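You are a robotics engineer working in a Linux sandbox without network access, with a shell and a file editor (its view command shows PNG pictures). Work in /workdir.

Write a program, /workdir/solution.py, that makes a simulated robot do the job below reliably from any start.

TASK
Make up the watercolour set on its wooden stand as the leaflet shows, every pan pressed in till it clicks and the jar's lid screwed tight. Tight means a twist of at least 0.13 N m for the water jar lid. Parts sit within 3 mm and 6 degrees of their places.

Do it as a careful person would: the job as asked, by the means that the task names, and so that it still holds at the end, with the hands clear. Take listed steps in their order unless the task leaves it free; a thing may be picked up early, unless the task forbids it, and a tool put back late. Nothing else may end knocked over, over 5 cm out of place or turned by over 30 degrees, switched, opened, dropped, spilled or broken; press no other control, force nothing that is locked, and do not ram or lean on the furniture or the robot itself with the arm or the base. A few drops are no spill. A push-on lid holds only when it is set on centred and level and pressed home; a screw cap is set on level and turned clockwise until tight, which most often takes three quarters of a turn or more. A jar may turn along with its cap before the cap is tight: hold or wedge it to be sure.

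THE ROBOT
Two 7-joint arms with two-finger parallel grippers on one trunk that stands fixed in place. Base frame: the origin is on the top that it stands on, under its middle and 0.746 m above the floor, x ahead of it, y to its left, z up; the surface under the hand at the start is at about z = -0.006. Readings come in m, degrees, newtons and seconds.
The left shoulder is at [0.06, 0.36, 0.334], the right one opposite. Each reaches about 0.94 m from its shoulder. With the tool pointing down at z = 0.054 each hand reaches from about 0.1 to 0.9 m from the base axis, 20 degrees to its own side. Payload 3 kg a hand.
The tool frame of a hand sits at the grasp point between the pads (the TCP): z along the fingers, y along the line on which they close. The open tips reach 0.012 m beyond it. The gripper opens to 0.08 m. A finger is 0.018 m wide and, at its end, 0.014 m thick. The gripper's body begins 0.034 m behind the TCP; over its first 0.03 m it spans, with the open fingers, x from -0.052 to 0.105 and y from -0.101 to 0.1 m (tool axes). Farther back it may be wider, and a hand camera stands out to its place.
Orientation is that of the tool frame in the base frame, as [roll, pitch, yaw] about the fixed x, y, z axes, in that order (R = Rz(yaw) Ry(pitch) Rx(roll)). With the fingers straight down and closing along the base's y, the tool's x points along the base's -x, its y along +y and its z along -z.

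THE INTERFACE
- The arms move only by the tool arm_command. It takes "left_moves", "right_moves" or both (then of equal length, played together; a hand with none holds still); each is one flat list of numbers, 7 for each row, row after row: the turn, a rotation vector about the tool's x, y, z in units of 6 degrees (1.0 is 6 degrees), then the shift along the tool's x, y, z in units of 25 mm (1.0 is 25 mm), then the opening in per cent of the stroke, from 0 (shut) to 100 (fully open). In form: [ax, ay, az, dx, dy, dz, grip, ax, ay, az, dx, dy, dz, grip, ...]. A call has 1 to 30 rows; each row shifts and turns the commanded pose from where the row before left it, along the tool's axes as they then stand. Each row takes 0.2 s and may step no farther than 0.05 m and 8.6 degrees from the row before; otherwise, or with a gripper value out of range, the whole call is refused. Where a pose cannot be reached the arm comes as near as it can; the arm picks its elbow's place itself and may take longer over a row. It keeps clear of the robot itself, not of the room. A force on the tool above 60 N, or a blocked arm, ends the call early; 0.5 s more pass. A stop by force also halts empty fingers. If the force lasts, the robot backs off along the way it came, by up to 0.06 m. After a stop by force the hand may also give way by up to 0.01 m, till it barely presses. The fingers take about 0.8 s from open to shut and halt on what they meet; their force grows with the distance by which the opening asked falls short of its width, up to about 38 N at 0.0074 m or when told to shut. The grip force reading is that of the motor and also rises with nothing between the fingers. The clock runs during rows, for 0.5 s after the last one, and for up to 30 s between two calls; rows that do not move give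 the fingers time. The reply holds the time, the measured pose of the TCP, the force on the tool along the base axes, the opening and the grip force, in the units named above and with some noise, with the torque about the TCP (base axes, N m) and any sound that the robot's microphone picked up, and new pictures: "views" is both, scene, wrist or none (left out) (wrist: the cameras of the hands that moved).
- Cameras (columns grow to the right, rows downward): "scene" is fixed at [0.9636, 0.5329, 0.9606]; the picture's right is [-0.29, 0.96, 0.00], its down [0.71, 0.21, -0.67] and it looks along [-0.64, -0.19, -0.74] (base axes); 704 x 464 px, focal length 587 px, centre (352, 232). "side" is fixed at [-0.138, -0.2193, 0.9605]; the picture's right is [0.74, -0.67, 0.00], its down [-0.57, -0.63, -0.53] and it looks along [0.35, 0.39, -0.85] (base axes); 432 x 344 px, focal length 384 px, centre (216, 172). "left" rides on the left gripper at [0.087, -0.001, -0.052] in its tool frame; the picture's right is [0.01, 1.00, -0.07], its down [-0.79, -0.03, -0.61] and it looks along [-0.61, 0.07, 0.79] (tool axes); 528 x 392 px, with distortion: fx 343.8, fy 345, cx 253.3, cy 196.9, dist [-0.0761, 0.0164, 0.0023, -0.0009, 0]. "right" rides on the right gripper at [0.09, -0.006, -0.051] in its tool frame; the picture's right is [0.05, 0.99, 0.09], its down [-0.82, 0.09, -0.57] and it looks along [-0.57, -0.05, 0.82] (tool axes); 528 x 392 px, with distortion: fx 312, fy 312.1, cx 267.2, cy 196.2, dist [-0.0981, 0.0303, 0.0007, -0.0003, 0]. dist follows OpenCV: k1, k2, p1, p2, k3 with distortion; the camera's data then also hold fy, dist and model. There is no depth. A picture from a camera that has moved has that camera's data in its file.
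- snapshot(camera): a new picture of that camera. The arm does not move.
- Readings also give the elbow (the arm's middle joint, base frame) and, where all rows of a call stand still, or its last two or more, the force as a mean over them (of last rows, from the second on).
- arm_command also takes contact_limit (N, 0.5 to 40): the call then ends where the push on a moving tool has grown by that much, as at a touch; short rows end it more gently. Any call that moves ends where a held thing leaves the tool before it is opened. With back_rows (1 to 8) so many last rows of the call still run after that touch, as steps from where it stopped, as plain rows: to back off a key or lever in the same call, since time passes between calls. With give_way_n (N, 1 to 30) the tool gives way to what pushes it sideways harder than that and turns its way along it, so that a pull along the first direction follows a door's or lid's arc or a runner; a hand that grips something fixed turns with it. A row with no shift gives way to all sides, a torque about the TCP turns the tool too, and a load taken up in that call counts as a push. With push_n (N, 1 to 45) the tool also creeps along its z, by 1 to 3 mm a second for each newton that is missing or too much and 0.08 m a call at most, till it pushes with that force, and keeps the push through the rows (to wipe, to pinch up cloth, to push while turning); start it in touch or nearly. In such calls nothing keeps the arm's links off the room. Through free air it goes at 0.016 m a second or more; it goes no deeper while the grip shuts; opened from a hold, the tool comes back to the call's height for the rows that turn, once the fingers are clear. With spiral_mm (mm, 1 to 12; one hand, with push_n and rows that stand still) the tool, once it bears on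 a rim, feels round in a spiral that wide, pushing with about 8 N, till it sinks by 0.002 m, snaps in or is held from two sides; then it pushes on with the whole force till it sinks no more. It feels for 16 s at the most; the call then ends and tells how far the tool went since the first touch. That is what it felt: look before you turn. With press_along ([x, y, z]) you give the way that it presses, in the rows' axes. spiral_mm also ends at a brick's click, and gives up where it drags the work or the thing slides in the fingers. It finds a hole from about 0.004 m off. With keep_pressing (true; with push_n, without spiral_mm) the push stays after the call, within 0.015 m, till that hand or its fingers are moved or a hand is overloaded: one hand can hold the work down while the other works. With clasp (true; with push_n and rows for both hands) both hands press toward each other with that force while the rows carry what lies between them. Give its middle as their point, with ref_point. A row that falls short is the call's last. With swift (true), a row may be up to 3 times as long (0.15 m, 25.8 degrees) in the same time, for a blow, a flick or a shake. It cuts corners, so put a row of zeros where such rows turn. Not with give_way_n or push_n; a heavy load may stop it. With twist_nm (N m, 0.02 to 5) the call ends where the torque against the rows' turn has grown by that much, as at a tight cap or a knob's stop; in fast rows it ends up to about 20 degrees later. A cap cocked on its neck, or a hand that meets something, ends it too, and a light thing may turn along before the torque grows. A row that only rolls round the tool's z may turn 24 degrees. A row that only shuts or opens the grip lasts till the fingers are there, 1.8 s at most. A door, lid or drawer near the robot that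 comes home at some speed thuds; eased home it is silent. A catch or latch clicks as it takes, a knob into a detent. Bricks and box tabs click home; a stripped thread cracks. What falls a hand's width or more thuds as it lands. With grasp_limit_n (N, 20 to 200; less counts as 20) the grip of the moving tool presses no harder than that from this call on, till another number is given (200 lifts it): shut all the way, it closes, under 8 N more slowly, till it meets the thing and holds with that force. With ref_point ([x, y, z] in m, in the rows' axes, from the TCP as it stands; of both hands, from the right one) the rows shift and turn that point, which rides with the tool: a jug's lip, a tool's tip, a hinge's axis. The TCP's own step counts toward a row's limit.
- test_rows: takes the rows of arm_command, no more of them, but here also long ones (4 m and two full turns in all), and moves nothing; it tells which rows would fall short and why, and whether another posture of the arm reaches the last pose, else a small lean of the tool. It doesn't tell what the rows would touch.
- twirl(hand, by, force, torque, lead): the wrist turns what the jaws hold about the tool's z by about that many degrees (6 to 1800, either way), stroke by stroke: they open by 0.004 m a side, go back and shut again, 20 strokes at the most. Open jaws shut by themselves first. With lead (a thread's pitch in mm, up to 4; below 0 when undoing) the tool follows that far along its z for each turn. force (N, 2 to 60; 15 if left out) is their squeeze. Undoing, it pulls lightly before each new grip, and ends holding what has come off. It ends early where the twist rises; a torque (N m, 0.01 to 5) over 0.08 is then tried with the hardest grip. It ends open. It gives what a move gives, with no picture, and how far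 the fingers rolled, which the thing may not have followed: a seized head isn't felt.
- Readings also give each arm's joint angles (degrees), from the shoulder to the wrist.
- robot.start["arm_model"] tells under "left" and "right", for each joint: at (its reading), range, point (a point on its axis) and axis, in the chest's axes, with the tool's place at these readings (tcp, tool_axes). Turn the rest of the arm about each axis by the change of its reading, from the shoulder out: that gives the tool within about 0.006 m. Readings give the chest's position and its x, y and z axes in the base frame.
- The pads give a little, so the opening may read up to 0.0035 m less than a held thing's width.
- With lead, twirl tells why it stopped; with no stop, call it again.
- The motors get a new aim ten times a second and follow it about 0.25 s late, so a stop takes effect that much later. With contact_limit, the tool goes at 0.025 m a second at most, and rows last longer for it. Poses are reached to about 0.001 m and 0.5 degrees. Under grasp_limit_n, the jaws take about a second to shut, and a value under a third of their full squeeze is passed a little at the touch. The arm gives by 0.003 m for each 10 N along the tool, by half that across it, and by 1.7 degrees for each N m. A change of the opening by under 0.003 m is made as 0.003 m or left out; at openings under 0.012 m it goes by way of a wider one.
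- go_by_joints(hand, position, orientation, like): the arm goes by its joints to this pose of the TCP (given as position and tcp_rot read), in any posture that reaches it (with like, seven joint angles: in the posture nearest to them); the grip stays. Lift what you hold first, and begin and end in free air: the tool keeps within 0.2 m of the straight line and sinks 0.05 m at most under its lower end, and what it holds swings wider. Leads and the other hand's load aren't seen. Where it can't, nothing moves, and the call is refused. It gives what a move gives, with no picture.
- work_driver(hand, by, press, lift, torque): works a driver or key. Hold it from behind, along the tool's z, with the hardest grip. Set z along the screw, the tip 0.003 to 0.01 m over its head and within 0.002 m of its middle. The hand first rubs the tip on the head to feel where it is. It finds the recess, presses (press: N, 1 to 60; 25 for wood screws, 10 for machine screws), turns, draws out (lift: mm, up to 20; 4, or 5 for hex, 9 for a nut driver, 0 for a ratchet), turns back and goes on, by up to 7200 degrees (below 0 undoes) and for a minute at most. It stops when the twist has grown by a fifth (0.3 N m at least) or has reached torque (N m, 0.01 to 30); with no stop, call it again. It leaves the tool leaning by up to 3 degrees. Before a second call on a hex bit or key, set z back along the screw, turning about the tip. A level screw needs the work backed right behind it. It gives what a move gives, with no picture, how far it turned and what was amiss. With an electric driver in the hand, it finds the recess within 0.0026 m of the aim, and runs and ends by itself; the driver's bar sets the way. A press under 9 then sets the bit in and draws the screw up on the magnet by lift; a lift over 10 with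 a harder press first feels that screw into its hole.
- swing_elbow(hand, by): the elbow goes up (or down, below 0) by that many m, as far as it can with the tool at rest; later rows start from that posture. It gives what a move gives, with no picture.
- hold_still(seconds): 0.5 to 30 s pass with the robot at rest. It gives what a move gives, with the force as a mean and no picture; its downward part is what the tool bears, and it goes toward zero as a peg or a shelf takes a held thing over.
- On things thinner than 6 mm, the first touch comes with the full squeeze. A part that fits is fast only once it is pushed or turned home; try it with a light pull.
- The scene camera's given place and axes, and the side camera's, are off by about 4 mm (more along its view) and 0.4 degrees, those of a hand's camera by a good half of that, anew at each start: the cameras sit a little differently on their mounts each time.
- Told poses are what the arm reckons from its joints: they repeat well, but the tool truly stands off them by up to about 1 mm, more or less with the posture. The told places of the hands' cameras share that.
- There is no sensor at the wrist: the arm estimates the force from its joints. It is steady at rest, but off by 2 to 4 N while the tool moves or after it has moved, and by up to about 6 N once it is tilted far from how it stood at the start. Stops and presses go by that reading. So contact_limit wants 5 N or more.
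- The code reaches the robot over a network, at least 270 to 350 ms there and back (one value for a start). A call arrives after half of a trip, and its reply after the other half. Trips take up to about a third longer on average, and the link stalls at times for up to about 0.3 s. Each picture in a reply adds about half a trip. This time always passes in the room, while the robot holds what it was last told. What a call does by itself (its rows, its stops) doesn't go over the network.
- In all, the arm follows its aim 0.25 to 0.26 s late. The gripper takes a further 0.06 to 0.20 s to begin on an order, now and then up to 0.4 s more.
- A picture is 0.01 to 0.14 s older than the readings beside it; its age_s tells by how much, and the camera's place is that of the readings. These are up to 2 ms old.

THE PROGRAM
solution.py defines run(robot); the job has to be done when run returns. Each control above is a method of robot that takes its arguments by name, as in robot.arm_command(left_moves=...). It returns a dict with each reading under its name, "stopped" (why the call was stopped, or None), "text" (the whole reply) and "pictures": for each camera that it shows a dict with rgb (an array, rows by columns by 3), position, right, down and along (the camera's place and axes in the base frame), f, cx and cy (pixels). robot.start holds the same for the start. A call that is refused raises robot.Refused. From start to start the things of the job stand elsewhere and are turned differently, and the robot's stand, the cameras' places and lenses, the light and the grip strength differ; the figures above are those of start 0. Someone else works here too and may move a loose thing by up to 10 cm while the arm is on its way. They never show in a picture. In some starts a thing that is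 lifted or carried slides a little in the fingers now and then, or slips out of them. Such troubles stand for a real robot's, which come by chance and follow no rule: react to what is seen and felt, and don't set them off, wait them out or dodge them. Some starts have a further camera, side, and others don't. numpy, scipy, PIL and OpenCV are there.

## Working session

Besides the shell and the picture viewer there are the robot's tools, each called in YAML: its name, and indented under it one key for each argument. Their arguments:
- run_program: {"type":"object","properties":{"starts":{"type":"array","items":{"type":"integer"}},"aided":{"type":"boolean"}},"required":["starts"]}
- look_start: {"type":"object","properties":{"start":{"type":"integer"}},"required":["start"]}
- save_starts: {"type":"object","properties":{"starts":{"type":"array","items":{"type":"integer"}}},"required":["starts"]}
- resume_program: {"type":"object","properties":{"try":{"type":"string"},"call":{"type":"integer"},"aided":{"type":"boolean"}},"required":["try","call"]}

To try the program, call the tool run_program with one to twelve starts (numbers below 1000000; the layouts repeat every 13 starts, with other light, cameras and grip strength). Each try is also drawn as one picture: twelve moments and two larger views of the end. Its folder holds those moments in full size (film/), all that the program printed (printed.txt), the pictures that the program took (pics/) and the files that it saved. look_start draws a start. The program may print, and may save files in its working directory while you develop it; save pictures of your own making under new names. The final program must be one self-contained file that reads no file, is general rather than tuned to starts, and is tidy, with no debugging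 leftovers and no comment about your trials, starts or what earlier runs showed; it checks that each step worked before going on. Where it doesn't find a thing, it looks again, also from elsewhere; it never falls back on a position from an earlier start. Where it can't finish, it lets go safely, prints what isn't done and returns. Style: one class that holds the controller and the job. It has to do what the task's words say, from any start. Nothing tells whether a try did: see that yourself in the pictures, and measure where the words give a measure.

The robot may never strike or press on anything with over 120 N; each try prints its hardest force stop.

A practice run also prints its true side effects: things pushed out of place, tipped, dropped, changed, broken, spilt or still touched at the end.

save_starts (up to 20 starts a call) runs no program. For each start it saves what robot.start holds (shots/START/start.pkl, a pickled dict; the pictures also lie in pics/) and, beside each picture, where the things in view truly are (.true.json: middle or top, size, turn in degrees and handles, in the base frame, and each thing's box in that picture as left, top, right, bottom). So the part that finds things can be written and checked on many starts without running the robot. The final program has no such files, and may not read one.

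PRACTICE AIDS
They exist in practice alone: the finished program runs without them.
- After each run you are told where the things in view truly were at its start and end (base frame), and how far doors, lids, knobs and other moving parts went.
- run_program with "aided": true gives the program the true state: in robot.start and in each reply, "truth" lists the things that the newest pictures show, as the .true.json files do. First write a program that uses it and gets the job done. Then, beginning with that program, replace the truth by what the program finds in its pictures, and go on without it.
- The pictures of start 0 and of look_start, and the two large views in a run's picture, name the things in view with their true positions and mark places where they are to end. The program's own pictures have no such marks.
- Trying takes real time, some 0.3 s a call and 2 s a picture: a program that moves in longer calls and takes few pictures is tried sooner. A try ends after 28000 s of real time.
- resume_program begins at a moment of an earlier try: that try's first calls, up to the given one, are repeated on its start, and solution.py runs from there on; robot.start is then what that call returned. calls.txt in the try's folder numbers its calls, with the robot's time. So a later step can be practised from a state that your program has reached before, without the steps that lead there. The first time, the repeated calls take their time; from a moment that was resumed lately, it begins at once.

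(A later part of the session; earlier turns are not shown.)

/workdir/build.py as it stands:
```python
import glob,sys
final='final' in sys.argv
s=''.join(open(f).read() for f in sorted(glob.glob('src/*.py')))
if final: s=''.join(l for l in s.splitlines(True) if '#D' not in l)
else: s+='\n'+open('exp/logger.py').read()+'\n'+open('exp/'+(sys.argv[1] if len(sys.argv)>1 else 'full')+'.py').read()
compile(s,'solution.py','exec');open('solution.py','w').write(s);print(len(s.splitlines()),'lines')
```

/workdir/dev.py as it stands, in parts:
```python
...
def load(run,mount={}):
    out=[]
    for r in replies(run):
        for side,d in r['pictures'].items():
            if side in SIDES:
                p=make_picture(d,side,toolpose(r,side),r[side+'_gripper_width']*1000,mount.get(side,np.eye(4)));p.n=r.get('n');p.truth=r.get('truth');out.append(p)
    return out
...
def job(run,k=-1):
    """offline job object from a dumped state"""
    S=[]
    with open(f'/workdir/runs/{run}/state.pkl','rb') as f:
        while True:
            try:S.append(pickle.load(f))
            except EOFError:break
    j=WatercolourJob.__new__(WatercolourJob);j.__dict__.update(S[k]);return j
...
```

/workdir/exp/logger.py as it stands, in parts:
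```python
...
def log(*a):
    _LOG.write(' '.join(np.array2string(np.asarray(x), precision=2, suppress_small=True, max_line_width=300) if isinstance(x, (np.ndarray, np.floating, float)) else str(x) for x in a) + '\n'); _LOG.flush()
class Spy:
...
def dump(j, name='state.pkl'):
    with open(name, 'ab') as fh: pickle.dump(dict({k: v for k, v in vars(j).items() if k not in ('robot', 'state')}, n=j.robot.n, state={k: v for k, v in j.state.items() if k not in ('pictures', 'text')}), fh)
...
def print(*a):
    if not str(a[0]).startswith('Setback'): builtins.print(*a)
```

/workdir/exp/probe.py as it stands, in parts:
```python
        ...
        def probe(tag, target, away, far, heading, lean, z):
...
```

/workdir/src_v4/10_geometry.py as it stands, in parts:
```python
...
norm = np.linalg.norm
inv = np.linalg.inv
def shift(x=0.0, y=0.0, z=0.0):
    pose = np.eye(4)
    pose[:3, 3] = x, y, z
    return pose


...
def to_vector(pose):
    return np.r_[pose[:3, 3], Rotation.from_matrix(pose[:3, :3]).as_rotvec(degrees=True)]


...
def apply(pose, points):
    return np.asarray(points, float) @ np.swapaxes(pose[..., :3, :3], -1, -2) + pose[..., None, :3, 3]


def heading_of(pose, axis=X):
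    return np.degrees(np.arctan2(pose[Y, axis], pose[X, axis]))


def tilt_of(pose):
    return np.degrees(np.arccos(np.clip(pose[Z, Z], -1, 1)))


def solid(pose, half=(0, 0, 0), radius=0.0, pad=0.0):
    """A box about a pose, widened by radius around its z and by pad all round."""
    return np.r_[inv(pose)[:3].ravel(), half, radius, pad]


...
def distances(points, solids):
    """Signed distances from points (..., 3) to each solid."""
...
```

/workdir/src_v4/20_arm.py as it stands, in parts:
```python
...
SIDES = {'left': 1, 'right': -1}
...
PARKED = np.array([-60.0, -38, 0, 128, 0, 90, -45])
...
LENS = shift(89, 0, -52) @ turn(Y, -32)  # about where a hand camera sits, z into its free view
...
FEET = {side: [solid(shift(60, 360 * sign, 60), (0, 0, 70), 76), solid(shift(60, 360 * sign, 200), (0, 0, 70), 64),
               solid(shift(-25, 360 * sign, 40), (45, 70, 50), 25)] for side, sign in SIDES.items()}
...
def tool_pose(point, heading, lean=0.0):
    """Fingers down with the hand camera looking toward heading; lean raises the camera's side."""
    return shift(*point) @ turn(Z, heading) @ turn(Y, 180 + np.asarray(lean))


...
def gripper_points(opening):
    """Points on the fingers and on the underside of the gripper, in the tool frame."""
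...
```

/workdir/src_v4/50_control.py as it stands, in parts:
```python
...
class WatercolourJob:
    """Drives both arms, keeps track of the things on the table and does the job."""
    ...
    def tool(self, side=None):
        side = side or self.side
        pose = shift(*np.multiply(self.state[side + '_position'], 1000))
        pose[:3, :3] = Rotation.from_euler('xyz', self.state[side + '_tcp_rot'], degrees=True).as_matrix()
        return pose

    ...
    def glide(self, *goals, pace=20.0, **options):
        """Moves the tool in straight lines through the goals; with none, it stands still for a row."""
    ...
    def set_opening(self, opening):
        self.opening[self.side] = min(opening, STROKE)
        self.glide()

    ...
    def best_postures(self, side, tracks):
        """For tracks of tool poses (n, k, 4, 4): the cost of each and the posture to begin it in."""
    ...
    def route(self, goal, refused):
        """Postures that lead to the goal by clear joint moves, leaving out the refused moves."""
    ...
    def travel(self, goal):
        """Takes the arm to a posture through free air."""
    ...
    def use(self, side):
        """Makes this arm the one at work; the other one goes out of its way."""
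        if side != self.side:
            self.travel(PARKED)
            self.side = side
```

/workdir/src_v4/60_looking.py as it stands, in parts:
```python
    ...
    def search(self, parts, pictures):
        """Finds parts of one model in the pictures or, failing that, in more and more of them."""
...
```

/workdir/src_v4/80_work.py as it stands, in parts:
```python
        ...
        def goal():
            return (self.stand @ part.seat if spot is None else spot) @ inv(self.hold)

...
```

View /workdir/runs/020_start162/film.png

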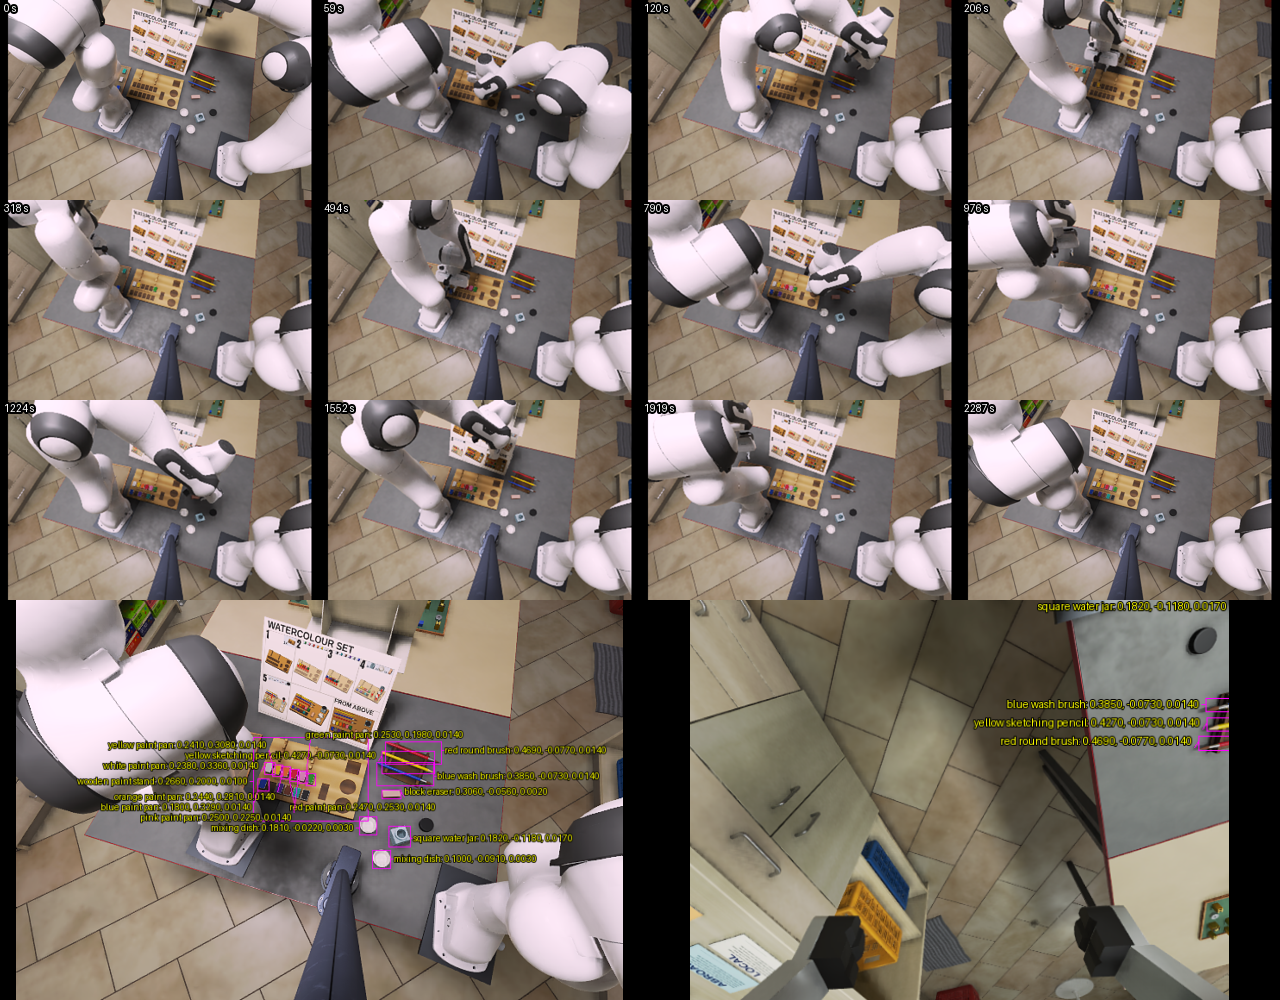

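```bash
cd /workdir && cat > exp/probe1.py <<'E'
def run(robot):
    s = WatercolourJob(Spy(robot))
    for s.side in SIDES:
        s.glide(shift(z=max(400 - s.tool()[Z, 3], 0)) @ s.tool(), pace=40)
    s.use('left')
    def P(p, r):
        T = shift(*p); T[:3, :3] = Rotation.from_euler('xyz', r, degrees=True).as_matrix(); return T
    def test(side, goal, w):
        v = to_vector(inv(s.aim[side]) @ goal); t = time.time()
        r = robot.test_rows(**{side + '_moves': [float(x) for x in [*v[3:] / 6, *v[:3] / 25, w / .8]]})
        log(side, goal[:3, 3], w, round(time.time() - t, 2), {k: v for k, v in r.items() if k != 'pictures'})
    for w in (0, 33, 80):
        test('left', P((182, 329, 43), (180, -47, -174)), w)
        test('left', P((182, 332, 43), (180, -53, -144)), w)
    test('left', P((184, 300, 30), (180, -47, 96)), 33)
    test('left', P((300, 300, 30), (180, -20, 180)), 33)
    test('left', P((300, -300, 30), (180, 0, 0)), 33)
    test('right', P((180, 329, 30), (180, 0, 180)), 21)
    test('right', P((180, 329, 30), (180, 0, 0)), 21)
    test('right', P((300, -300, 30), (180, 0, 0)), 21)
    test('right', P((300, 0, 30), (180, 0, 90)), 21)
    test('right', P((1300, 0, 30), (180, 0, 90)), 21)
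E
python build.py probe1; grep -h "REFUSED" runs/0{18,19,20}*/log.txt | sed 's/.*\] //' | cut -c1-200 | sort | uniq -c | sort -rn | head; grep -ho "row [0-9]*: [^;)]*" runs/0{18,19,20}*/log.txt | sed 's/row [0-9]*: //' | sort | uniq -c | sort -rn | head
```

```text
1724 lines
     44 it found no way there; nothing moved
     18 the arm would meet the robot's body
      2 the arm is stretched
```

run_program:
  starts: [162]
  aided: true

```text
start 162: the program ran to its end; ended at 12 s after 18 calls; force stops 0; side effects: none; picture: runs/021_start162/film.png
truly, at the start (base frame, m): wooden paint stand middle [0.265, 0.2, 0.01], turned -84.0 degrees; mixing dish middle [0.181, -0.022, 0.003], turned -16.0 degrees; mixing dish middle [0.1, -0.091, 0.003], turned 11.0 degrees; square water jar middle [0.182, -0.118, 0.017], turned -52.0 degrees; block eraser middle [0.306, -0.056, 0.002], turned 25.0 degrees; red round brush middle [0.469, -0.077, 0.014], turned -92.0 degrees; blue wash brush middle [0.385, -0.073, 0.014], turned -92.0 degrees; yellow sketching pencil middle [0.427, -0.073, 0.014], turned -92.0 degrees; white paint pan middle [0.238, 0.433, 0.009], turned -81.0 degrees; yellow paint pan middle [0.166, 0.475, 0.009], turned -81.0 degrees; orange paint pan middle [0.293, 0.495, 0.009], turned -81.0 degrees; red paint pan middle [0.221, 0.537, 0.009], turned -81.0 degrees; pink paint pan middle [0.15, 0.579, 0.009], turned -81.0 degrees; green paint pan middle [0.213, 0.588, 0.009], turned -81.0 degrees; blue paint pan middle [0.174, 0.423, 0.009], turned -81.0 degrees; grey paint pan middle [0.23, 0.485, 0.009], turned -81.0 degrees
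truly, at the end (base frame, m): wooden paint stand middle [0.265, 0.2, 0.01], turned -84.0 degrees; mixing dish middle [0.181, -0.022, 0.003], turned -16.0 degrees; mixing dish middle [0.1, -0.091, 0.003], turned 11.0 degrees; square water jar middle [0.182, -0.118, 0.017], turned -52.0 degrees; block eraser middle [0.306, -0.056, 0.002], turned 25.0 degrees; red round brush middle [0.469, -0.077, 0.014], turned -92.0 degrees; blue wash brush middle [0.385, -0.073, 0.014], turned -92.0 degrees; yellow sketching pencil middle [0.427, -0.073, 0.014], turned -92.0 degrees; white paint pan middle [0.238, 0.433, 0.009], turned -81.0 degrees; yellow paint pan middle [0.166, 0.475, 0.009], turned -81.0 degrees; orange paint pan middle [0.293, 0.495, 0.009], turned -81.0 degrees; red paint pan middle [0.221, 0.537, 0.009], turned -81.0 degrees; pink paint pan middle [0.15, 0.579, 0.009], turned -81.0 degrees; green paint pan middle [0.213, 0.588, 0.009], turned -81.0 degrees; blue paint pan middle [0.174, 0.423, 0.009], turned -81.0 degrees; grey paint pan middle [0.23, 0.485, 0.009], turned -81.0 degrees
```

```bash
cd /workdir && grep -v "^  #" runs/021_start162/log.txt | head -2 | cut -c1-1200; grep -v "^  #" runs/021_start162/log.txt | tail -n +3 | sed "s/'text'.*//" | cut -c1-520
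```

```text
left [182. 329.  43.] 0 0.5 {'stopped': None, 'text': "left hand would fall short: row 1 (row 1: the arm would meet the robot's body; short by 0.26 m and 21.0 degrees; no clear posture reaches the last pose from here; it does with the tool turned by [-2.0, 15.0, 0.0] degrees about the base axes)", 'left hand would fall short': "row 1 (row 1: the arm would meet the robot's body; short by 0.26 m and 21.0 degrees; no clear posture reaches the last pose from here; it does with the tool turned by [-2.0, 15.0, 0.0] degrees about the base axes)", 'truth': [{'name': 'wooden paint stand', 'centre': [0.265, 0.2, 0.01], 'size': [0.325, 0.21, 0.033], 'yaw': -84.0, 'tilt': 0, 'foot_top_z': [-0.007, 0.026]}, {'name': 'mixing dish', 'centre': [0.181, -0.022, 0.003], 'size': [0.05, 0.05, 0.019], 'yaw': -16.0, 'tilt': 0, 'foot_top_z': [-0.007, 0.012]}, {'name': 'mixing dish', 'centre': [0.1, -0.091, 0.003], 'size': [0.05, 0.05, 0.019], 'yaw': 11.0, 'tilt': 0, 'foot_top_z': [-0.007, 0.012]}, {'name': 'square water jar', 'centre': [0.182, -0.118, 0.017], 'size': [0.044, 0.044, 0.047], 'yaw': -52.0, 'tilt': 0, 'foot_top_z': [-0.007, 0.041]}, {'name': 'block eraser', 'centre': [0.306, -0.056, 0.002], '
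left [182. 332.  43.] 0 0.38 {'stopped': None, 'text': "left hand would fall short: row 1 (row 1: the arm would meet the robot's body; short by 0.087 m and 9.0 degrees; no clear posture reaches the last pose from here)", 'left hand would fall short': "row 1 (row 1: the arm would meet the robot's body; short by 0.087 m and 9.0 degrees; no clear posture reaches the last pose from here)", 'truth': [{'name': 'wooden paint stand', 'centre': [0.265, 0.2, 0.01], 'size': [0.325, 0.21, 0.033], 'yaw': -84.0, 'tilt': 0, 'foot_top_z': [-0.007, 0.026]}, {'name': 'mixing dish', 'centre': [0.181, -0.022, 0.003], 'size': [0.05, 0.05, 0.019], 'yaw': -16.0, 'tilt': 0, 'foot_top_z': [-0.007, 0.012]}, {'name': 'mixing dish', 'centre': [0.1, -0.091, 0.003], 'size': [0.05, 0.05, 0.019], 'yaw': 11.0, 'tilt': 0, 'foot_top_z': [-0.007, 0.012]}, {'name': 'square water jar', 'centre': [0.182, -0.118, 0.017], 'size': [0.044, 0.044, 0.047], 'yaw': -52.0, 'tilt': 0, 'foot_top_z': [-0.007, 0.041]}, {'name': 'block eraser', 'centre': [0.306, -0.056, 0.002], 'size': [0.023, 0.055, 0.017], 'yaw': 25.0, 'tilt': 0, 'foot_top_z': [-0.007, 0.01]}, {'name': 'red round brush', 'centre': [0.469, -0.077, 0.014], 'size': [0
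left [182. 329.  43.] 33 0.32 {'stopped': None, 
left [182. 332.  43.] 33 0.38 {'stopped': None, 
left [182. 329.  43.] 80 0.35 {'stopped': None, 
left [182. 332.  43.] 80 0.4 {'stopped': None, 
left [184. 300.  30.] 33 0.31 {'stopped': None, 
left [300. 300.  30.] 33 0.33 {'stopped': None, 
left [ 300. -300.   30.] 33 0.37 {'stopped': None, 
right [180. 329.  30.] 21 0.43 {'stopped': None, 
right [180. 329.  30.] 21 0.36 {'stopped': None, 
right [ 300. -300.   30.] 21 0.35 {'stopped': None, 
right [300.   0.  30.] 21 0.46 {'stopped': None, 
right [1300.    0.   30.] 21 0.47 {'stopped': None, 
```

```bash
cd /workdir && grep -v "^  #" runs/021_start162/log.txt | sed "s/, '\(left\|right\) hand would.*//; s/, 'truth.*//; s/{'stopped': None, 'text'://" | cut -c1-420
```

```text
left [182. 329.  43.] 0 0.5  "left hand would fall short: row 1 (row 1: the arm would meet the robot's body; short by 0.26 m and 21.0 degrees; no clear posture reaches the last pose from here; it does with the tool turned by [-2.0, 15.0, 0.0] degrees about the base axes)"
left [182. 332.  43.] 0 0.38  "left hand would fall short: row 1 (row 1: the arm would meet the robot's body; short by 0.087 m and 9.0 degrees; no clear posture reaches the last pose from here)"
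left [182. 329.  43.] 33 0.32  "left hand would fall short: row 1 (row 1: the arm would meet the robot's body; short by 0.26 m and 21.0 degrees; no clear posture reaches the last pose from here; it does with the tool turned by [-2.0, 15.0, 0.0] degrees about the base axes)"
left [182. 332.  43.] 33 0.38  "left hand would fall short: row 1 (row 1: the arm would meet the robot's body; short by 0.087 m and 9.0 degrees; no clear posture reaches the last pose from here)"
left [182. 329.  43.] 80 0.35  "left hand would fall short: row 1 (row 1: the arm would meet the robot's body; short by 0.26 m and 21.0 degrees; no clear posture reaches the last pose from here; it does with the tool turned by [-2.0, 15.0, 0.0] degrees about the base axes)"
left [182. 332.  43.] 80 0.4  "left hand would fall short: row 1 (row 1: the arm would meet the robot's body; short by 0.087 m and 9.0 degrees; no clear posture reaches the last pose from here)"
left [184. 300.  30.] 33 0.31  'left hand would fall short: row 1 (row 1: joint 4 at its end (1 is at the shoulder); short by 0.4 m and 61.0 degrees; no clear posture reaches the last pose from here)'
left [300. 300.  30.] 33 0.33  'left hand would fall short: row 1 (row 1: joint 2, 4 at its end (1 is at the shoulder); short by 0.313 m and 9.0 degrees; another posture of the arm reaches the last pose)'
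left [ 300. -300.   30.] 33 0.37  'left hand would fall short: row 1 (row 1: joint 2, 4 at its end (1 is at the shoulder); short by 0.874 m and 136.0 degrees; another posture of the arm reaches the last pose)'
right [180. 329.  30.] 21 0.43  'right hand would fall short: row 1 (row 1: the arm would meet the other arm; short by 0.097 m and 2.0 degrees; no clear posture reaches the last pose from here)'
right [180. 329.  30.] 21 0.36  'right hand would fall short: row 1 (row 1: joint 2, 7 at its end (1 is at the shoulder); short by 0.458 m and 70.0 degrees; no clear posture reaches the last pose from here)'
right [ 300. -300.   30.] 21 0.35  'right hand would fall short: row 1 (row 1: joint 2, 4 at its end (1 is at the shoulder); short by 0.251 m and 69.0 degrees; another posture of the arm reaches the last pose)'
right [300.   0.  30.] 21 0.46  "right hand would fall short: row 1 (row 1: the arm would meet the robot's body; short by 0.132 m and 12.0 degrees; another posture of the arm reaches the last pose)"
right [1300.    0.   30.] 21 0.47  'right hand would fall short: row 1 (row 1: the arm is stretched; short by 0.559 m and 32.0 degrees; no clear posture reaches the last pose from here)'
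```

```bash
cd /workdir && cat > exp/probe2.py <<'E'
import re
def run(robot):
    s = WatercolourJob(Spy(robot))
    for s.side in SIDES:
        s.glide(shift(z=max(400 - s.tool()[Z, 3], 0)) @ s.tool(), pace=40)
    s.use('left')
    def at(a, r, z, lean=80, dh=0): return tool_pose((60 + r * np.cos(np.radians(a)), 360 + r * np.sin(np.radians(a)), z), a + 180 + dh, lean)
    T = at(20, 260, 400, 60)
    c, q = s.best_postures('left', T[None, None]); log(c, q); s.travel(q[0]); s.set_opening(0)
    out = []
    def test(goals):
        rows, here = [], s.aim['left']
        for g in goals:
            v = to_vector(inv(here) @ g); rows += [*v[3:] / 6, *v[:3] / 25, s.opening['left'] / .8]; here = g
        r = robot.test_rows(left_moves=[float(x) for x in rows])
        out.append((goals, s.opening['left'], r['text'])); return r['text']
    for a in (-100, -75, -50, -25, 0, 25, 50, 75, 100):
        for z in (10, 30, 50, 70, 90, 120, 150, 200, 260):
            g = [at(b, 260, 300, 80) for b in np.linspace(20, a, 4)] + [at(a, 260, z)] + [at(a, r, z) for r in np.linspace(190, 70, 25)]
            test(g)
    R = np.random.default_rng(0)
    for w in (0, 33, 60):
        s.set_opening(w)
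        for i in range(110):
            a, z, lean, dh = R.uniform(-100, 100), R.uniform(8, 70), R.choice([24, 36, 47, 53, 60, 70]), R.uniform(-70, 70)
            g = [at(b, 270, 250, 60) for b in np.linspace(20, a, 4)] + [at(a, 270, z, lean, dh)] + [at(a, r, z, lean, dh) for r in np.linspace(216, 96, 25)]
            test(g)
    pickle.dump(out, open('probe.pkl', 'wb'))
E
python build.py probe2
```

```text
1730 lines
```

run_program:
  starts: [157]
  aided: true

```text
start 157: the program ran to its end; ended at 143 s after 420 calls; force stops 0; side effects: none; picture: runs/022_start157/film.png
truly, at the start (base frame, m): wooden paint stand middle [0.342, -0.155, 0.009], turned -87.0 degrees; mixing dish middle [0.204, -0.336, 0.002], turned 5.0 degrees; mixing dish middle [0.225, -0.42, 0.002], turned -12.0 degrees; square water jar middle [0.269, -0.572, 0.016], turned -54.0 degrees; block eraser middle [0.327, -0.389, 0.001], turned -22.0 degrees; red round brush middle [0.511, -0.479, 0.013], turned -88.0 degrees; blue wash brush middle [0.428, -0.482, 0.013], turned -88.0 degrees; yellow sketching pencil middle [0.469, -0.478, 0.013], turned -88.0 degrees; white paint pan middle [0.293, 0.11, 0.008], turned -63.0 degrees; yellow paint pan middle [0.215, 0.128, 0.008], turned -63.0 degrees; orange paint pan middle [0.326, 0.184, 0.008], turned -63.0 degrees; red paint pan middle [0.247, 0.201, 0.008], turned -63.0 degrees; pink paint pan middle [0.169, 0.219, 0.008], turned -63.0 degrees; green paint pan middle [0.225, 0.247, 0.008], turned -63.0 degrees; blue paint pan middle [0.238, 0.082, 0.008], turned -63.0 degrees; grey paint pan middle [0.27, 0.156, 0.008], turned -63.0 degrees
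truly, at the end (base frame, m): wooden paint stand middle [0.342, -0.155, 0.009], turned -87.0 degrees; mixing dish middle [0.204, -0.336, 0.002], turned 5.0 degrees; mixing dish middle [0.225, -0.42, 0.002], turned -12.0 degrees; square water jar middle [0.269, -0.572, 0.016], turned -54.0 degrees; block eraser middle [0.327, -0.389, 0.001], turned -22.0 degrees; red round brush middle [0.511, -0.479, 0.013], turned -88.0 degrees; blue wash brush middle [0.428, -0.482, 0.013], turned -88.0 degrees; yellow sketching pencil middle [0.469, -0.478, 0.013], turned -88.0 degrees; white paint pan middle [0.293, 0.11, 0.008], turned -63.0 degrees; yellow paint pan middle [0.215, 0.128, 0.008], turned -63.0 degrees; orange paint pan middle [0.326, 0.184, 0.008], turned -63.0 degrees; red paint pan middle [0.247, 0.201, 0.008], turned -63.0 degrees; pink paint pan middle [0.169, 0.219, 0.008], turned -63.0 degrees; green paint pan middle [0.225, 0.247, 0.008], turned -63.0 degrees; blue paint pan middle [0.238, 0.082, 0.008], turned -63.0 degrees; grey paint pan middle [0.27, 0.156, 0.008], turned -63.0 degrees
```

```bash
cd /workdir && cat > t25.py <<'E'
from dev import *
D=pickle.load(open('runs/022_start157/probe.pkl','rb'))
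print(D[10][2][:400])
def first(t):
    m=re.search(r'\(row (\d+): ([^;]*); short by ([\d.]+)',t)
    return (int(m[1])-1,m[2],float(m[3])*1000) if m else (None,'ok',0)
for i in range(9):
    o=''
    for k in range(9):
        g,w,t=D[9*i+k];n,why,sh=first(t)
        o+=f' {norm(g[n][:2,3]-(60,360))+sh:5.0f}{"B" if "body" in why else why[0]}' if n is not None else '   ---- '
    print(-100+25*i,o)
rows=[]
for g,w,t in D[81:]:
    n,why,sh=first(t)
    if n is not None and n>5 and 'body' in why:
        T=g[n-1];p=apply(T,gripper_points(w));r=norm(p[:,:2]-(60,360),axis=1)
        a=np.degrees(np.arctan2(T[1,3]-360,T[0,3]-60))
        rows.append((a,w,T[2,3],180-tilt_of(T),r[:96].min(),p[r[:96].argmin(),2],r[96:148].min(),p[96+r[96:148].argmin(),2],r[148:].min(),p[148+r[148:].argmin(),2],distances(p,FEET['left']).min()))
rows=np.array(sorted(rows));print(len(rows));np.set_printoptions(precision=0,threshold=9999);print(rows[::3])
from collections import Counter;print(Counter(first(t)[1] for g,w,t in D[81:]))
E
python t25.py
```

```text
left hand would fall short: row 1, 2, 3, 4, 5, 6, 7, 8, 9, 10, 11, 12, 13, 14, 15, 16, 17, 18, 19, 20, 21, 22, 23, 24, 25, 26, 27, 28, 29, 30 (row 1: joint 4, 5 at its end (1 is at the shoulder); short by 0.065 m and 13.0 degrees; no clear posture reaches the last pose from here)
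-100    325j   325j   325j   325j   325j   325j   325j   325j   325j
-75    325j   325j   325j   325j   325j   325j   325j   325j   325j
-50    325j   325j   325j   325j   325j   325j   325j   325j   325j
-25    325j   325j   325j   325j   325j   325j   325j   325j   325j
0    325j   325j   325j   325j   325j   325j   325j   325j   325j
25    325j   325j   325j   325j   325j   325j   325j   325j   325j
50    325j   325j   325j   325j   325j   325j   325j   325j   325j
75    325j   325j   325j   325j   325j   325j   325j   325j   325j
100    325j   325j   325j   325j   325j   325j   325j   325j   325j
0
[]
Counter({'joint 4, 5 at its end (1 is at the shoulder)': 330})
```

```bash
cd /workdir && head -12 runs/022_start157/log.txt | cut -c1-250
```

```text
  #1 1s/1 arm_c l [558.1  99.8 399.6] [-180.    0.  180.] F [ 0. -0. -0.] w 80.2  
  #2 2s/2 arm_c r [ 406.8 -376.8  400.4] [-180.    0.  180.] F [ 1. -2. -2.] w 80.2  
  #3 5s/3 go_by r [ 230.8 -656.8  509.2] [-180.    0.  165.] F [ 0. -1. -0.] w 80.2 q [-57. -38.  -2. 128.  -1.  90. -44.] dq 3  
[8.85] [[  0.24 -68.81   4.72 166.25 145.51 -30.15  46.  ]]
  #4 8s/5 go_by l [544.  221.3 806.5] [-111.  -20. -117.] F [-5.  0.  0.] w 80.2 q [  2. -29.   7. 106.  43.  42.  70.] dq 1  
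  #5 12s/7 go_by l [304.5 448.8 400.6] [-180.  -60.   20.] F [-1.  0.  0.] w 80.2 q [  1. -69.   5. 166. 144. -31.  48.] dq 2  
  #6 14s/8 arm_c l [304.5 448.8 400.4] [-180.  -60.   20.] F [-2.  0.  0.] w 0.  
  #7 39s/35 arm_c l [304.5 448.8 400.4] [-180.  -60.   20.] F [-2.  1.  0.] w 0.  
  #8 74s/73 arm_c l [304.5 448.8 400.4] [-180.  -60.   20.] F [-2.  1.  0.] w 33.1  
  #9 109s/111 arm_c l [304.5 448.8 400.4] [-180.  -60.   20.] F [-2.  1.  0.] w 60.  
```

```bash
cd /workdir && sed -i 's/at(20, 260, 400, 60)/at(20, 230, 130, 40)/; s/at(b, 260, 300, 80)/at(b, 230, 130, 40)/; s/at(b, 270, 250, 60)/at(b, 230, 130, 40)/; s/lean=80/lean=70/; s/at(a, 260, z)/at(a, 230, z)/; s/at(a, 270, z, lean, dh)/at(a, 250, z, lean, dh)/; s/(10, 30, 50, 70, 90, 120, 150, 200, 260)/(0, 15, 30, 45, 60, 80, 100, 125, 150)/' exp/probe2.py && python build.py probe2
```

```text
1730 lines
```

run_program:
  starts: [157]
  aided: true

```text
start 157: the program crashed; ended at 5 s after 3 calls; force stops 0; side effects: none; picture: runs/023_start157/film.png
truly, at the start (base frame, m): wooden paint stand middle [0.342, -0.155, 0.009], turned -87.0 degrees; mixing dish middle [0.204, -0.336, 0.002], turned 5.0 degrees; mixing dish middle [0.225, -0.42, 0.002], turned -12.0 degrees; square water jar middle [0.269, -0.572, 0.016], turned -54.0 degrees; block eraser middle [0.327, -0.389, 0.001], turned -22.0 degrees; red round brush middle [0.511, -0.479, 0.013], turned -88.0 degrees; blue wash brush middle [0.428, -0.482, 0.013], turned -88.0 degrees; yellow sketching pencil middle [0.469, -0.478, 0.013], turned -88.0 degrees; white paint pan middle [0.293, 0.11, 0.008], turned -63.0 degrees; yellow paint pan middle [0.215, 0.128, 0.008], turned -63.0 degrees; orange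 paint pan middle [0.326, 0.184, 0.008], turned -63.0 degrees; red paint pan middle [0.247, 0.201, 0.008], turned -63.0 degrees; pink paint pan middle [0.169, 0.219, 0.008], turned -63.0 degrees; green paint pan middle [0.225, 0.247, 0.008], turned -63.0 degrees; blue paint pan middle [0.238, 0.082, 0.008], turned -63.0 degrees; grey paint pan middle [0.27, 0.156, 0.008], turned -63.0 degrees
truly, at the end (base frame, m): wooden paint stand middle [0.342, -0.155, 0.009], turned -87.0 degrees; mixing dish middle [0.204, -0.336, 0.002], turned 5.0 degrees; mixing dish middle [0.225, -0.42, 0.002], turned -12.0 degrees; square water jar middle [0.269, -0.572, 0.016], turned -54.0 degrees; block eraser middle [0.327, -0.389, 0.001], turned -22.0 degrees; red round brush middle [0.511, -0.479, 0.013], turned -88.0 degrees; blue wash brush middle [0.428, -0.482, 0.013], turned -88.0 degrees; yellow sketching pencil middle [0.469, -0.478, 0.013], turned -88.0 degrees; white paint pan middle [0.293, 0.11, 0.008], turned -63.0 degrees; yellow paint pan middle [0.215, 0.128, 0.008], turned -63.0 degrees; orange paint pan middle [0.326, 0.184, 0.008], turned -63.0 degrees; red paint pan middle [0.247, 0.201, 0.008], turned -63.0 degrees; pink paint pan middle [0.169, 0.219, 0.008], turned -63.0 degrees; green paint pan middle [0.225, 0.247, 0.008], turned -63.0 degrees; blue paint pan middle [0.238, 0.082, 0.008], turned -63.0 degrees; grey paint pan middle [0.27, 0.156, 0.008], turned -63.0 degrees
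Traceback (most recent call last):
  File "solution.py", line 1711, in run
    c, q = s.best_postures('left', T[None, None]); log(c, q); s.travel(q[0]); s.set_opening(0)
                                                              ~~~~~~~~^^^^^^
  File "solution.py", line 944, in travel
    for stop in self.route(goal, refused):
                ~~~~~~~~~~^^^^^^^^^^^^^^^
  File "solution.py", line 928, in route
    require(before[1] >= 0, 'the arm has no clear way')
    ~~~~~~~^^^^^^^^^^^^^^^^^^^^^^^^^^^^^^^^^^^^^^^^^^^^
  File "solution.py", line 743, in require
    raise RuntimeError(trouble)
RuntimeError: the arm has no clear way
```

```bash
cd /workdir && sed -i "s/    s.use('left')/    s.use('left'); s.easel = np.eye(4); s.table = 0; s.backdrop = [solid(shift(900, 0, 0), (450, 1000, 300))]/" exp/probe2.py && python build.py probe2 && cat > t26.py <<'E'
from dev import *
s=job('020_start157',0);s.side='left';s.easel = np.eye(4); s.table = 0; s.backdrop = [solid(shift(900, 0, 0), (450, 1000, 300))]
def at(a, r, z, lean=80, dh=0): return tool_pose((60 + r * np.cos(np.radians(a)), 360 + r * np.sin(np.radians(a)), z), a + 180 + dh, lean)
c,q=s.best_postures('left',at(20,230,130,40)[None,None]);print(c,q);s.state['right_joint angles']=PARKED;print(s.route(q[0],[]))
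E
python t26.py
```

```text
1730 lines
[inf] [[nan nan nan nan nan nan nan]]Traceback (most recent call last):
  File "/workdir/t26.py", line 4, in <module>
    c,q=s.best_postures('left',at(20,230,130,40)[None,None]);print(c,q);s.state['right_joint angles']=PARKED;print(s.route(q[0],[]))
                                                                                                                   ~~~~~~~^^^^^^^^^
  File "<string>", line 928, in route
  File "<string>", line 743, in require
RuntimeError: the arm has no clear way
```

```bash
cd /workdir && sed -i 's/^c,q=.*//' t26.py && cat >> t26.py <<'E'
s.state['right_joint angles']=PARKED
for dh in (0,180):
  for lean in (40,-40):
    T=at(20,230,130,lean,dh);c,q=s.best_postures('left',T[None,None]);print(dh,lean,T[:3,2],(T@LENS)[:3,3],c,q)
E
python t26.py
```

```text
0 40 [ 0.6   0.22 -0.77] [308.79 450.55 227.04] [inf] [[nan nan nan nan nan nan nan]]
0 -40 [-0.6  -0.22 -0.77] [371.6  473.41 112.63] [inf] [[  -7.18   -4.99  -13.12  159.28   -1.13   65.6  -179.  ]]
180 40 [-0.6  -0.22 -0.77] [243.47 426.78 227.04] [inf] [[ -7.18  -4.99 -13.12 159.28  -1.13  65.6    1.  ]]
180 -40 [ 0.6   0.22 -0.77] [180.65 403.91 112.63] [inf] [[nan nan nan nan nan nan nan]]
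```

```bash
cd /workdir && sed -i 's/a + 180 + dh/a + dh/; s/shift(900, 0, 0)/shift(1100, 0, 0)/' exp/probe2.py t26.py && echo "c,q=s.best_postures('left',at(20,230,130,40)[None,None]);print(c,s.route(q[0],[]))" >> t26.py && python t26.py | tail -3 && python build.py probe2
```

```text
180 40 [ 0.6   0.22 -0.77] [308.79 450.55 227.04] [inf] [[nan nan nan nan nan nan nan]]
180 -40 [-0.6  -0.22 -0.77] [371.6  473.41 112.63] [0.37] [[  -7.18   -4.99  -13.12  159.28   -1.13   65.6  -179.  ]]
[0.15] [[ -7.18  -4.99 -13.12 159.28  -1.13  65.6    1.  ]]
1730 lines
```

run_program:
  starts: [157]
  aided: true

```text
start 157: the program ran to its end; ended at 139 s after 419 calls; force stops 0; side effects: none; picture: runs/024_start157/film.png
truly, at the start (base frame, m): wooden paint stand middle [0.342, -0.155, 0.009], turned -87.0 degrees; mixing dish middle [0.204, -0.336, 0.002], turned 5.0 degrees; mixing dish middle [0.225, -0.42, 0.002], turned -12.0 degrees; square water jar middle [0.269, -0.572, 0.016], turned -54.0 degrees; block eraser middle [0.327, -0.389, 0.001], turned -22.0 degrees; red round brush middle [0.511, -0.479, 0.013], turned -88.0 degrees; blue wash brush middle [0.428, -0.482, 0.013], turned -88.0 degrees; yellow sketching pencil middle [0.469, -0.478, 0.013], turned -88.0 degrees; white paint pan middle [0.293, 0.11, 0.008], turned -63.0 degrees; yellow paint pan middle [0.215, 0.128, 0.008], turned -63.0 degrees; orange paint pan middle [0.326, 0.184, 0.008], turned -63.0 degrees; red paint pan middle [0.247, 0.201, 0.008], turned -63.0 degrees; pink paint pan middle [0.169, 0.219, 0.008], turned -63.0 degrees; green paint pan middle [0.225, 0.247, 0.008], turned -63.0 degrees; blue paint pan middle [0.238, 0.082, 0.008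], turned -63.0 degrees; grey paint pan middle [0.27, 0.156, 0.008], turned -63.0 degrees
truly, at the end (base frame, m): wooden paint stand middle [0.342, -0.155, 0.009], turned -87.0 degrees; mixing dish middle [0.204, -0.336, 0.002], turned 5.0 degrees; mixing dish middle [0.225, -0.42, 0.002], turned -12.0 degrees; square water jar middle [0.269, -0.572, 0.016], turned -54.0 degrees; block eraser middle [0.327, -0.389, 0.001], turned -22.0 degrees; red round brush middle [0.511, -0.479, 0.013], turned -88.0 degrees; blue wash brush middle [0.428, -0.482, 0.013], turned -88.0 degrees; yellow sketching pencil middle [0.469, -0.478, 0.013], turned -88.0 degrees; white paint pan middle [0.293, 0.11, 0.008], turned -63.0 degrees; yellow paint pan middle [0.215, 0.128, 0.008], turned -63.0 degrees; orange paint pan middle [0.326, 0.184, 0.008], turned -63.0 degrees; red paint pan middle [0.247, 0.201, 0.008], turned -63.0 degrees; pink paint pan middle [0.169, 0.219, 0.008], turned -63.0 degrees; green paint pan middle [0.225, 0.247, 0.008], turned -63.0 degrees; blue paint pan middle [0.238, 0.082, 0.008], turned -63.0 degrees; grey paint pan middle [0.27, 0.156, 0.008], turned -63.0 degrees
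```

```bash
cd /workdir && sed -i 's/022_start/024_start/' t25.py && python t25.py | cut -c1-200
```

```text
left hand would fall short: row 5, 27, 28, 29, 30 (row 5: the arm would meet the robot's body; short by 0.007 m and 2.0 degrees; no clear posture reaches the last pose from here; it does with the tool
-100    246B   246B   246B   246B   246B   246B   246B   246B   246B
-75    248B   237B   118B   118B   118B   118B   118B   118B   116B
-50     91B    91B   119B   119B   119B   119B   119B   119B   117B
-25     90B    90B   118B   118B   118B   118B   118B   118B   116B
0     88B    88B   116B   116B   116B   116B   116B   116B   114B
25     85B    85B   113B   113B   113B   113B   113B   113B   111B
50     82B    82B   109B   109B   109B   109B   109B   109B   107B
75     79B    79B   106B   107B   106B   107B   106B   106B   105B
100     76B    80B   104B   104B   104B   104B   104B   104B   102B
264
[[-87.   0.  29.  36. 157.  25. 100.  66. 142. 150.  24.]
 [-77.   0.  53.  60. 132.  55. 102.  84. 127. 165.  26.]
 [-75.   0.  53.  36. 126.  49. 113.  90.  94. 174.   5.]
 [-73.   0.  53.  60. 106.  55. 142.  84. 105. 165.  30.]
 [-72.  60.  58.  53. 102.  58. 128.  91. 101. 167.  20.]
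 [-67.  33.  58.  36. 106.  54. 127.  95.  63. 179.  -1.]
 [-65.   0.  50.  60. 103.  52. 136.  81. 101. 162.  27.]
 [-62.  33.  15.  60.  97.  17. 132.  46.  96. 127.  20.]
 [-61.   0.  44.  70. 132.  48.  98.  70. 137. 157.  22.]
 [-60.  33.  43.  60. 103.  45. 109.  74. 112. 155.  27.]
 [-55.   0.  30.  36. 140.  26. 160.  67.  93. 151.  18.]
 [-54.  33.  48.  53. 103.  48. 104.  82. 104. 157.  27.]
 [-51.  33.  58.  60. 105.  60. 142.  89. 104. 170.  29.]
 [-48.  60.  62.  24. 145.  55. 154. 130.  89. 167.  22.]
 [-46.  60.  31.  24. 153.  24. 163. 100.  92. 137.  17.]
 [-43.  60.  56.  47. 103.  54. 105.  90. 109. 161.  27.]
 [-41.  60.  45.  36. 119.  41. 134.  82.  92. 166.  20.]
 [-38.   0.  25.  70.  96.  29. 100.  51. 105. 138.  20.]
 [-37.  33.  31.  60. 102.  33. 137.  62. 101. 143.  26.]
 [-34.   0.  67.  47. 106.  65. 135. 101.  81. 172.  17.]
 [-33.  60.  29.  47. 121.  28. 149.  64.  94. 135.  19.]
 [-29.  33.  48.  70. 105.  52. 146.  74. 123. 161.  29.]
 [-27.  60.  13.  53.  96.  13. 126.  46.  91. 122.  15.]
 [-27.  33.  32.  24. 146.  24. 149. 100.  92. 137.  17.]
 [-25.  60.  52.  70. 102.  57. 141.  79. 126. 165.  26.]
 [-23.  33.  47.  60. 103.  48. 140.  78. 102. 159.  27.]
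 [-21.   0.  64.  60. 105.  66. 141.  95. 104. 176.  29.]
 [-19.  60.  62.  47. 105.  60. 134.  97.  79. 167.  15.]
 [-17.   0.  54.  60. 122.  55.  93.  84. 118. 165.  17.]
 [-15.   0.  44.  70. 117.  49.  95.  71. 123. 157.  19.]
 [-14.  60.  43.  70. 104.  48. 145.  70. 124. 156.  28.]
 [-13.  60.  60.  36. 104.  56. 121.  97.  77. 181.  13.]
 [-10.  33.  33.  53. 106.  33. 134.  66.  96. 142.  24.]
 [ -9.  60.  15.  53.  97.  15. 128.  48.  91. 124.  15.]
 [ -7.  33.  22.  47. 113.  20. 102.  57. 110. 127.  26.]
 [ -6.  33.  28.  47.  99.  27. 101.  63.  92. 134.  17.]
 [ -5.  33.  17.  36. 128.  13.  99.  54. 121. 138.  23.]
 [ -3.  33.  70.  36. 102.  66. 109. 107.  76. 191.  12.]
 [ -1.   0.  41.  47. 111.  39. 114.  76.  89. 146.  21.]
 [  1.   0.  55.  53. 101.  55. 133.  88.  87. 164.  23.]
 [  3.  33.  60.  36. 108.  55. 118.  97.  79. 180.  15.]
 [  4.  60.  54.  24. 145.  47. 147. 123. 100. 160.  28.]
 [  6.  33.  22.  36. 115.  18. 108.  59.  96. 143.  20.]
 [  9.  60.  31.  47. 112.  29. 141.  66.  87. 136.  13.]
 [ 12.   0.  26.  47. 111.  24. 108.  61.  91. 131.  15.]
 [ 13.  33.  66.  70.  99.  70. 116.  93. 121. 179.  23.]
 [ 14.  60.  40.  36.  98.  36.  93.  77.  98. 161.  17.]
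 [ 16.   0.  20.  60.  91.  22. 103.  51.  87. 132.  11.]
 [ 17.   0.  38.  36. 121.  33. 124.  74.  83. 158.   8.]
 [ 19.  33.  53.  36. 114.  48. 103.  90.  99. 173.  27.]
 [ 23.  33.  51.  53.  98.  51. 131.  84.  84. 160.  20.]
 [ 26.  33.  64.  60.  99.  65. 107.  94. 107. 175.  23.]
 [ 27.   0.  25.  36. 158.  20.  96.  62. 145. 145.  20.]
 [ 31.  60.  19.  36. 133.  15. 153.  56.  85. 140.  10.]
 [ 33.  33.  22.  24. 155.  14. 167.  90.  85. 127.   9.]
 [ 35.   0.  28.  47. 111.  26. 128.  63.  87. 133.  11.]
 [ 36.  60.  52.  36. 106.  47. 119.  89.  85. 172.  20.]
 [ 36.  60.  60.  70.  95.  65. 132.  87. 110. 173.  19.]
 [ 38.  33.  65.  53.  94.  65. 107.  98.  93. 174.  18.]
 [ 42.  33.  22.  60.  83.  24. 113.  53.  88. 134.   7.]
 [ 46.   0.  42.  53.  95.  42. 101.  75.  83. 151.  11.]
 [ 46.   0.  46.  70. 133.  50.  95.  73. 136. 159.  19.]
 [ 50.  33.  13.  60.  89.  15. 126.  44.  88. 125.  12.]
 [ 51.   0.  35.  36. 129.  31. 150.  72.  83. 156.   7.]
 [ 52.  33.  46.  36. 115.  42. 129.  83.  81. 167.  13.]
 [ 56.  33.  62.  36. 103.  57. 123.  99.  58. 183.  -6.]
 [ 58.   0.  58.  60.  91.  59. 105.  88.  87. 169.   4.]
 [ 59.  33.  44.  53.  98.  44.  99.  78.  99. 154.  22.]
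 [ 60.  33.  16.  70.  88.  20. 100.  42. 110. 129.  12.]
 [ 64.  60.  64.  70.  96.  68. 129.  90. 124. 177.  20.]
 [ 65.  60.  48.  47.  94.  46. 114.  83.  89. 153.  18.]
 [ 66.  33.  24.  60.  85.  26. 108.  55.  92. 136.   9.]
 [ 68.  33.  38.  60.  92.  40. 127.  69.  90. 150.  16.]
 [ 70.  60.  26.  47.  90.  24. 116.  61.  77. 131.   2.]
 [ 71.  60.   8.  36. 112.   4. 132.  45.  80. 129.   4.]
 [ 73.   0.  51.  70.  92.  56. 124.  78. 107. 165.  16.]
 [ 75.  33.  66.  70.  94.  71. 128.  93. 115. 179.  18.]
 [ 76.   0.  40.  53. 143.  40.  89.  73. 135. 149. -10.]
 [ 78.  33.  47.  70.  95.  52. 136.  74. 115. 160.  19.]
 [ 80.  33.  68.  36.  98.  63. 119. 104.  53. 188. -11.]
 [ 81.  60.   9.  24. 118.   2.  94.  77. 116. 114.  15.]
 [ 84.  33.  26.  36. 118.  22.  92.  63. 111. 147.  16.]
 [ 86.  60.  66.  36. 117.  61. 139. 103.  73. 186.   9.]
 [ 88.  60.  42.  53. 121.  42. 111.  75. 136. 151.  -5.]
 [ 89.   0.  18.  24. 147.  11. 110.  87. 110. 124.  -5.]
 [ 91.  33.  52.  47. 137.  51. 107.  87. 139. 158.  -3.]
 [ 93.  60.  48.  60.  92.  50. 128.  79.  99. 160.  16.]
 [ 97.  33.  35.  36. 133.  30. 102.  71. 126. 155.  26.]]
Counter({"the arm would meet the robot's body": 292, 'joint 4 at its end (1 is at the shoulder)': 29, 'ok': 5, 'joint 1, 4 at its end (1 is at the shoulder)': 3, 'joint 2, 4 at its end (1 is at the sh
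```

```bash
cd /workdir && cat > t27.py <<'E'
from dev import *
from scipy.optimize import least_squares
D=pickle.load(open('runs/024_start157/probe.pkl','rb'))
B=[]
for g,w,t in D:
    m=re.search(r'\(row (\d+): ([^;]*); short by ([\d.]+)',t)
    if m and int(m[1])>6 and 'body' in m[2]:
        n=int(m[1])-1;T=g[n].copy();T[:3,3]=(g[n][:3,3]+g[n-1][:3,3])/2;B.append((T,w))
def P(p,r):
    T=shift(*p);T[:3,:3]=Rotation.from_euler('xyz',r,degrees=True).as_matrix();return T
real=[(P((185.5,329,47),(180,-47,-174)),21),(P((182.4,329.6,47),(180,-47,-174)),0),(P((182,329,47),(180,-47,156)),0),(P((181.3,328,47),(180,-47,126)),0),(P((184,290,52),(180,-47,96)),33),(P((194,339,71),(180,-53,-144)),49),(P((182.1,332.1,42.8),(180,-53,-144)),0),(P((180.4,424,26),(180,-47,-171)),36)]
def parts(v,T,w):
    S=[solid(shift(60+v[0],360+v[1],(v[2]+v[3])/2),(0,0,(v[3]-v[2])/2),v[4],v[5])]
    p=gripper_points(w)
    d=distances(apply(T,np.vstack([p[:148],[(v[6],v[8],v[7]),(v[6],-v[8],v[7])]])),S).min(1).astype(float)
    return np.array([d[:96].min(),d[96:148].min()-v[9],d[148:].min()-v[10]])
v0=np.array([4,-6,25,150,100,1,100,-55,18,-5,0.])
r=least_squares(lambda v:[parts(v,*b).min() for b in B],v0,loss='soft_l1',f_scale=2,diff_step=None,x_scale=1,jac='3-point') if 0 else None
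def res(v):return np.array([parts(v,*b).min() for b in B])
v=v0
for it in range(25):
    e=res(v);J=np.transpose([(res(v+.3*u)-e)/.3 for u in np.eye(len(v))]);w=1/(1+(e/3)**2)
    v=v-np.linalg.solve((J.T*w)@J+.5*np.eye(len(v)),(J.T*w)@e)
e=res(v);print(v,np.percentile(e,[0,2,10,50,90,98,100]))
for b in real:print(parts(v,*b))
for i in np.argsort(-np.abs(e))[:14]:
    T,w=B[i];print(T[:3,3].round(),w,round(180-tilt_of(T)),round(heading_of(T)+180),parts(v,T,w))
E
python t27.py | cut -c1-200
```

```text
[  4.95  -6.24  29.26 150.89  96.82  -2.06  90.39 -61.52   6.08  -3.97  13.24] [-4.91 -3.87 -2.12  0.13  2.53 18.85 31.67]
[ 8.42 40.51 -1.67]
[ 7.08 37.47 -4.36]
[ 7.92 40.42 -4.43]
[ 3.96 12.52 -3.82]
[ 6.79 -0.34 14.79]
[-0.17 22.52 27.42]
[3.9  8.81 3.16]
[17.8  48.18  9.44]
[ 70. 498.  12.] 0 60 134 [33.33 31.67 38.13]
[ 65. 523.  42.] 60 53 147 [30.28 26.13 53.72]
[ 56. 528.  17.] 0 70 158 [62.02 25.65 74.98]
[ 63. 523.  18.] 0 24 138 [58.89 25.01 24.13]
[235. 393.  45.] 0 24 321 [61.07 21.92 32.93]
[ 56. 528.  52.] 33 47 153 [46.29 21.9  54.52]
[ 76. 167.  38.] 0 24 265 [77.52 92.82 21.15]
[ 79. 522.  17.] 60 60 149 [30.44 17.66 59.61]
[ 55. 538.  52.] 33 36 159 [56.49 16.21 59.34]
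[ 49. 543.   9.] 0 24 161 [76.33 14.39 60.75]
[233. 371.  54.] 60 24 331 [41.59 47.08 13.53]
[ 40. 522.  35.] 33 36 39 [42.05 12.5  41.46]
[ 67. 488.  35.] 33 53 125 [10.93 35.64 18.76]
[115. 487.  57.] 0 36 119 [27.74  8.35 10.42]
```

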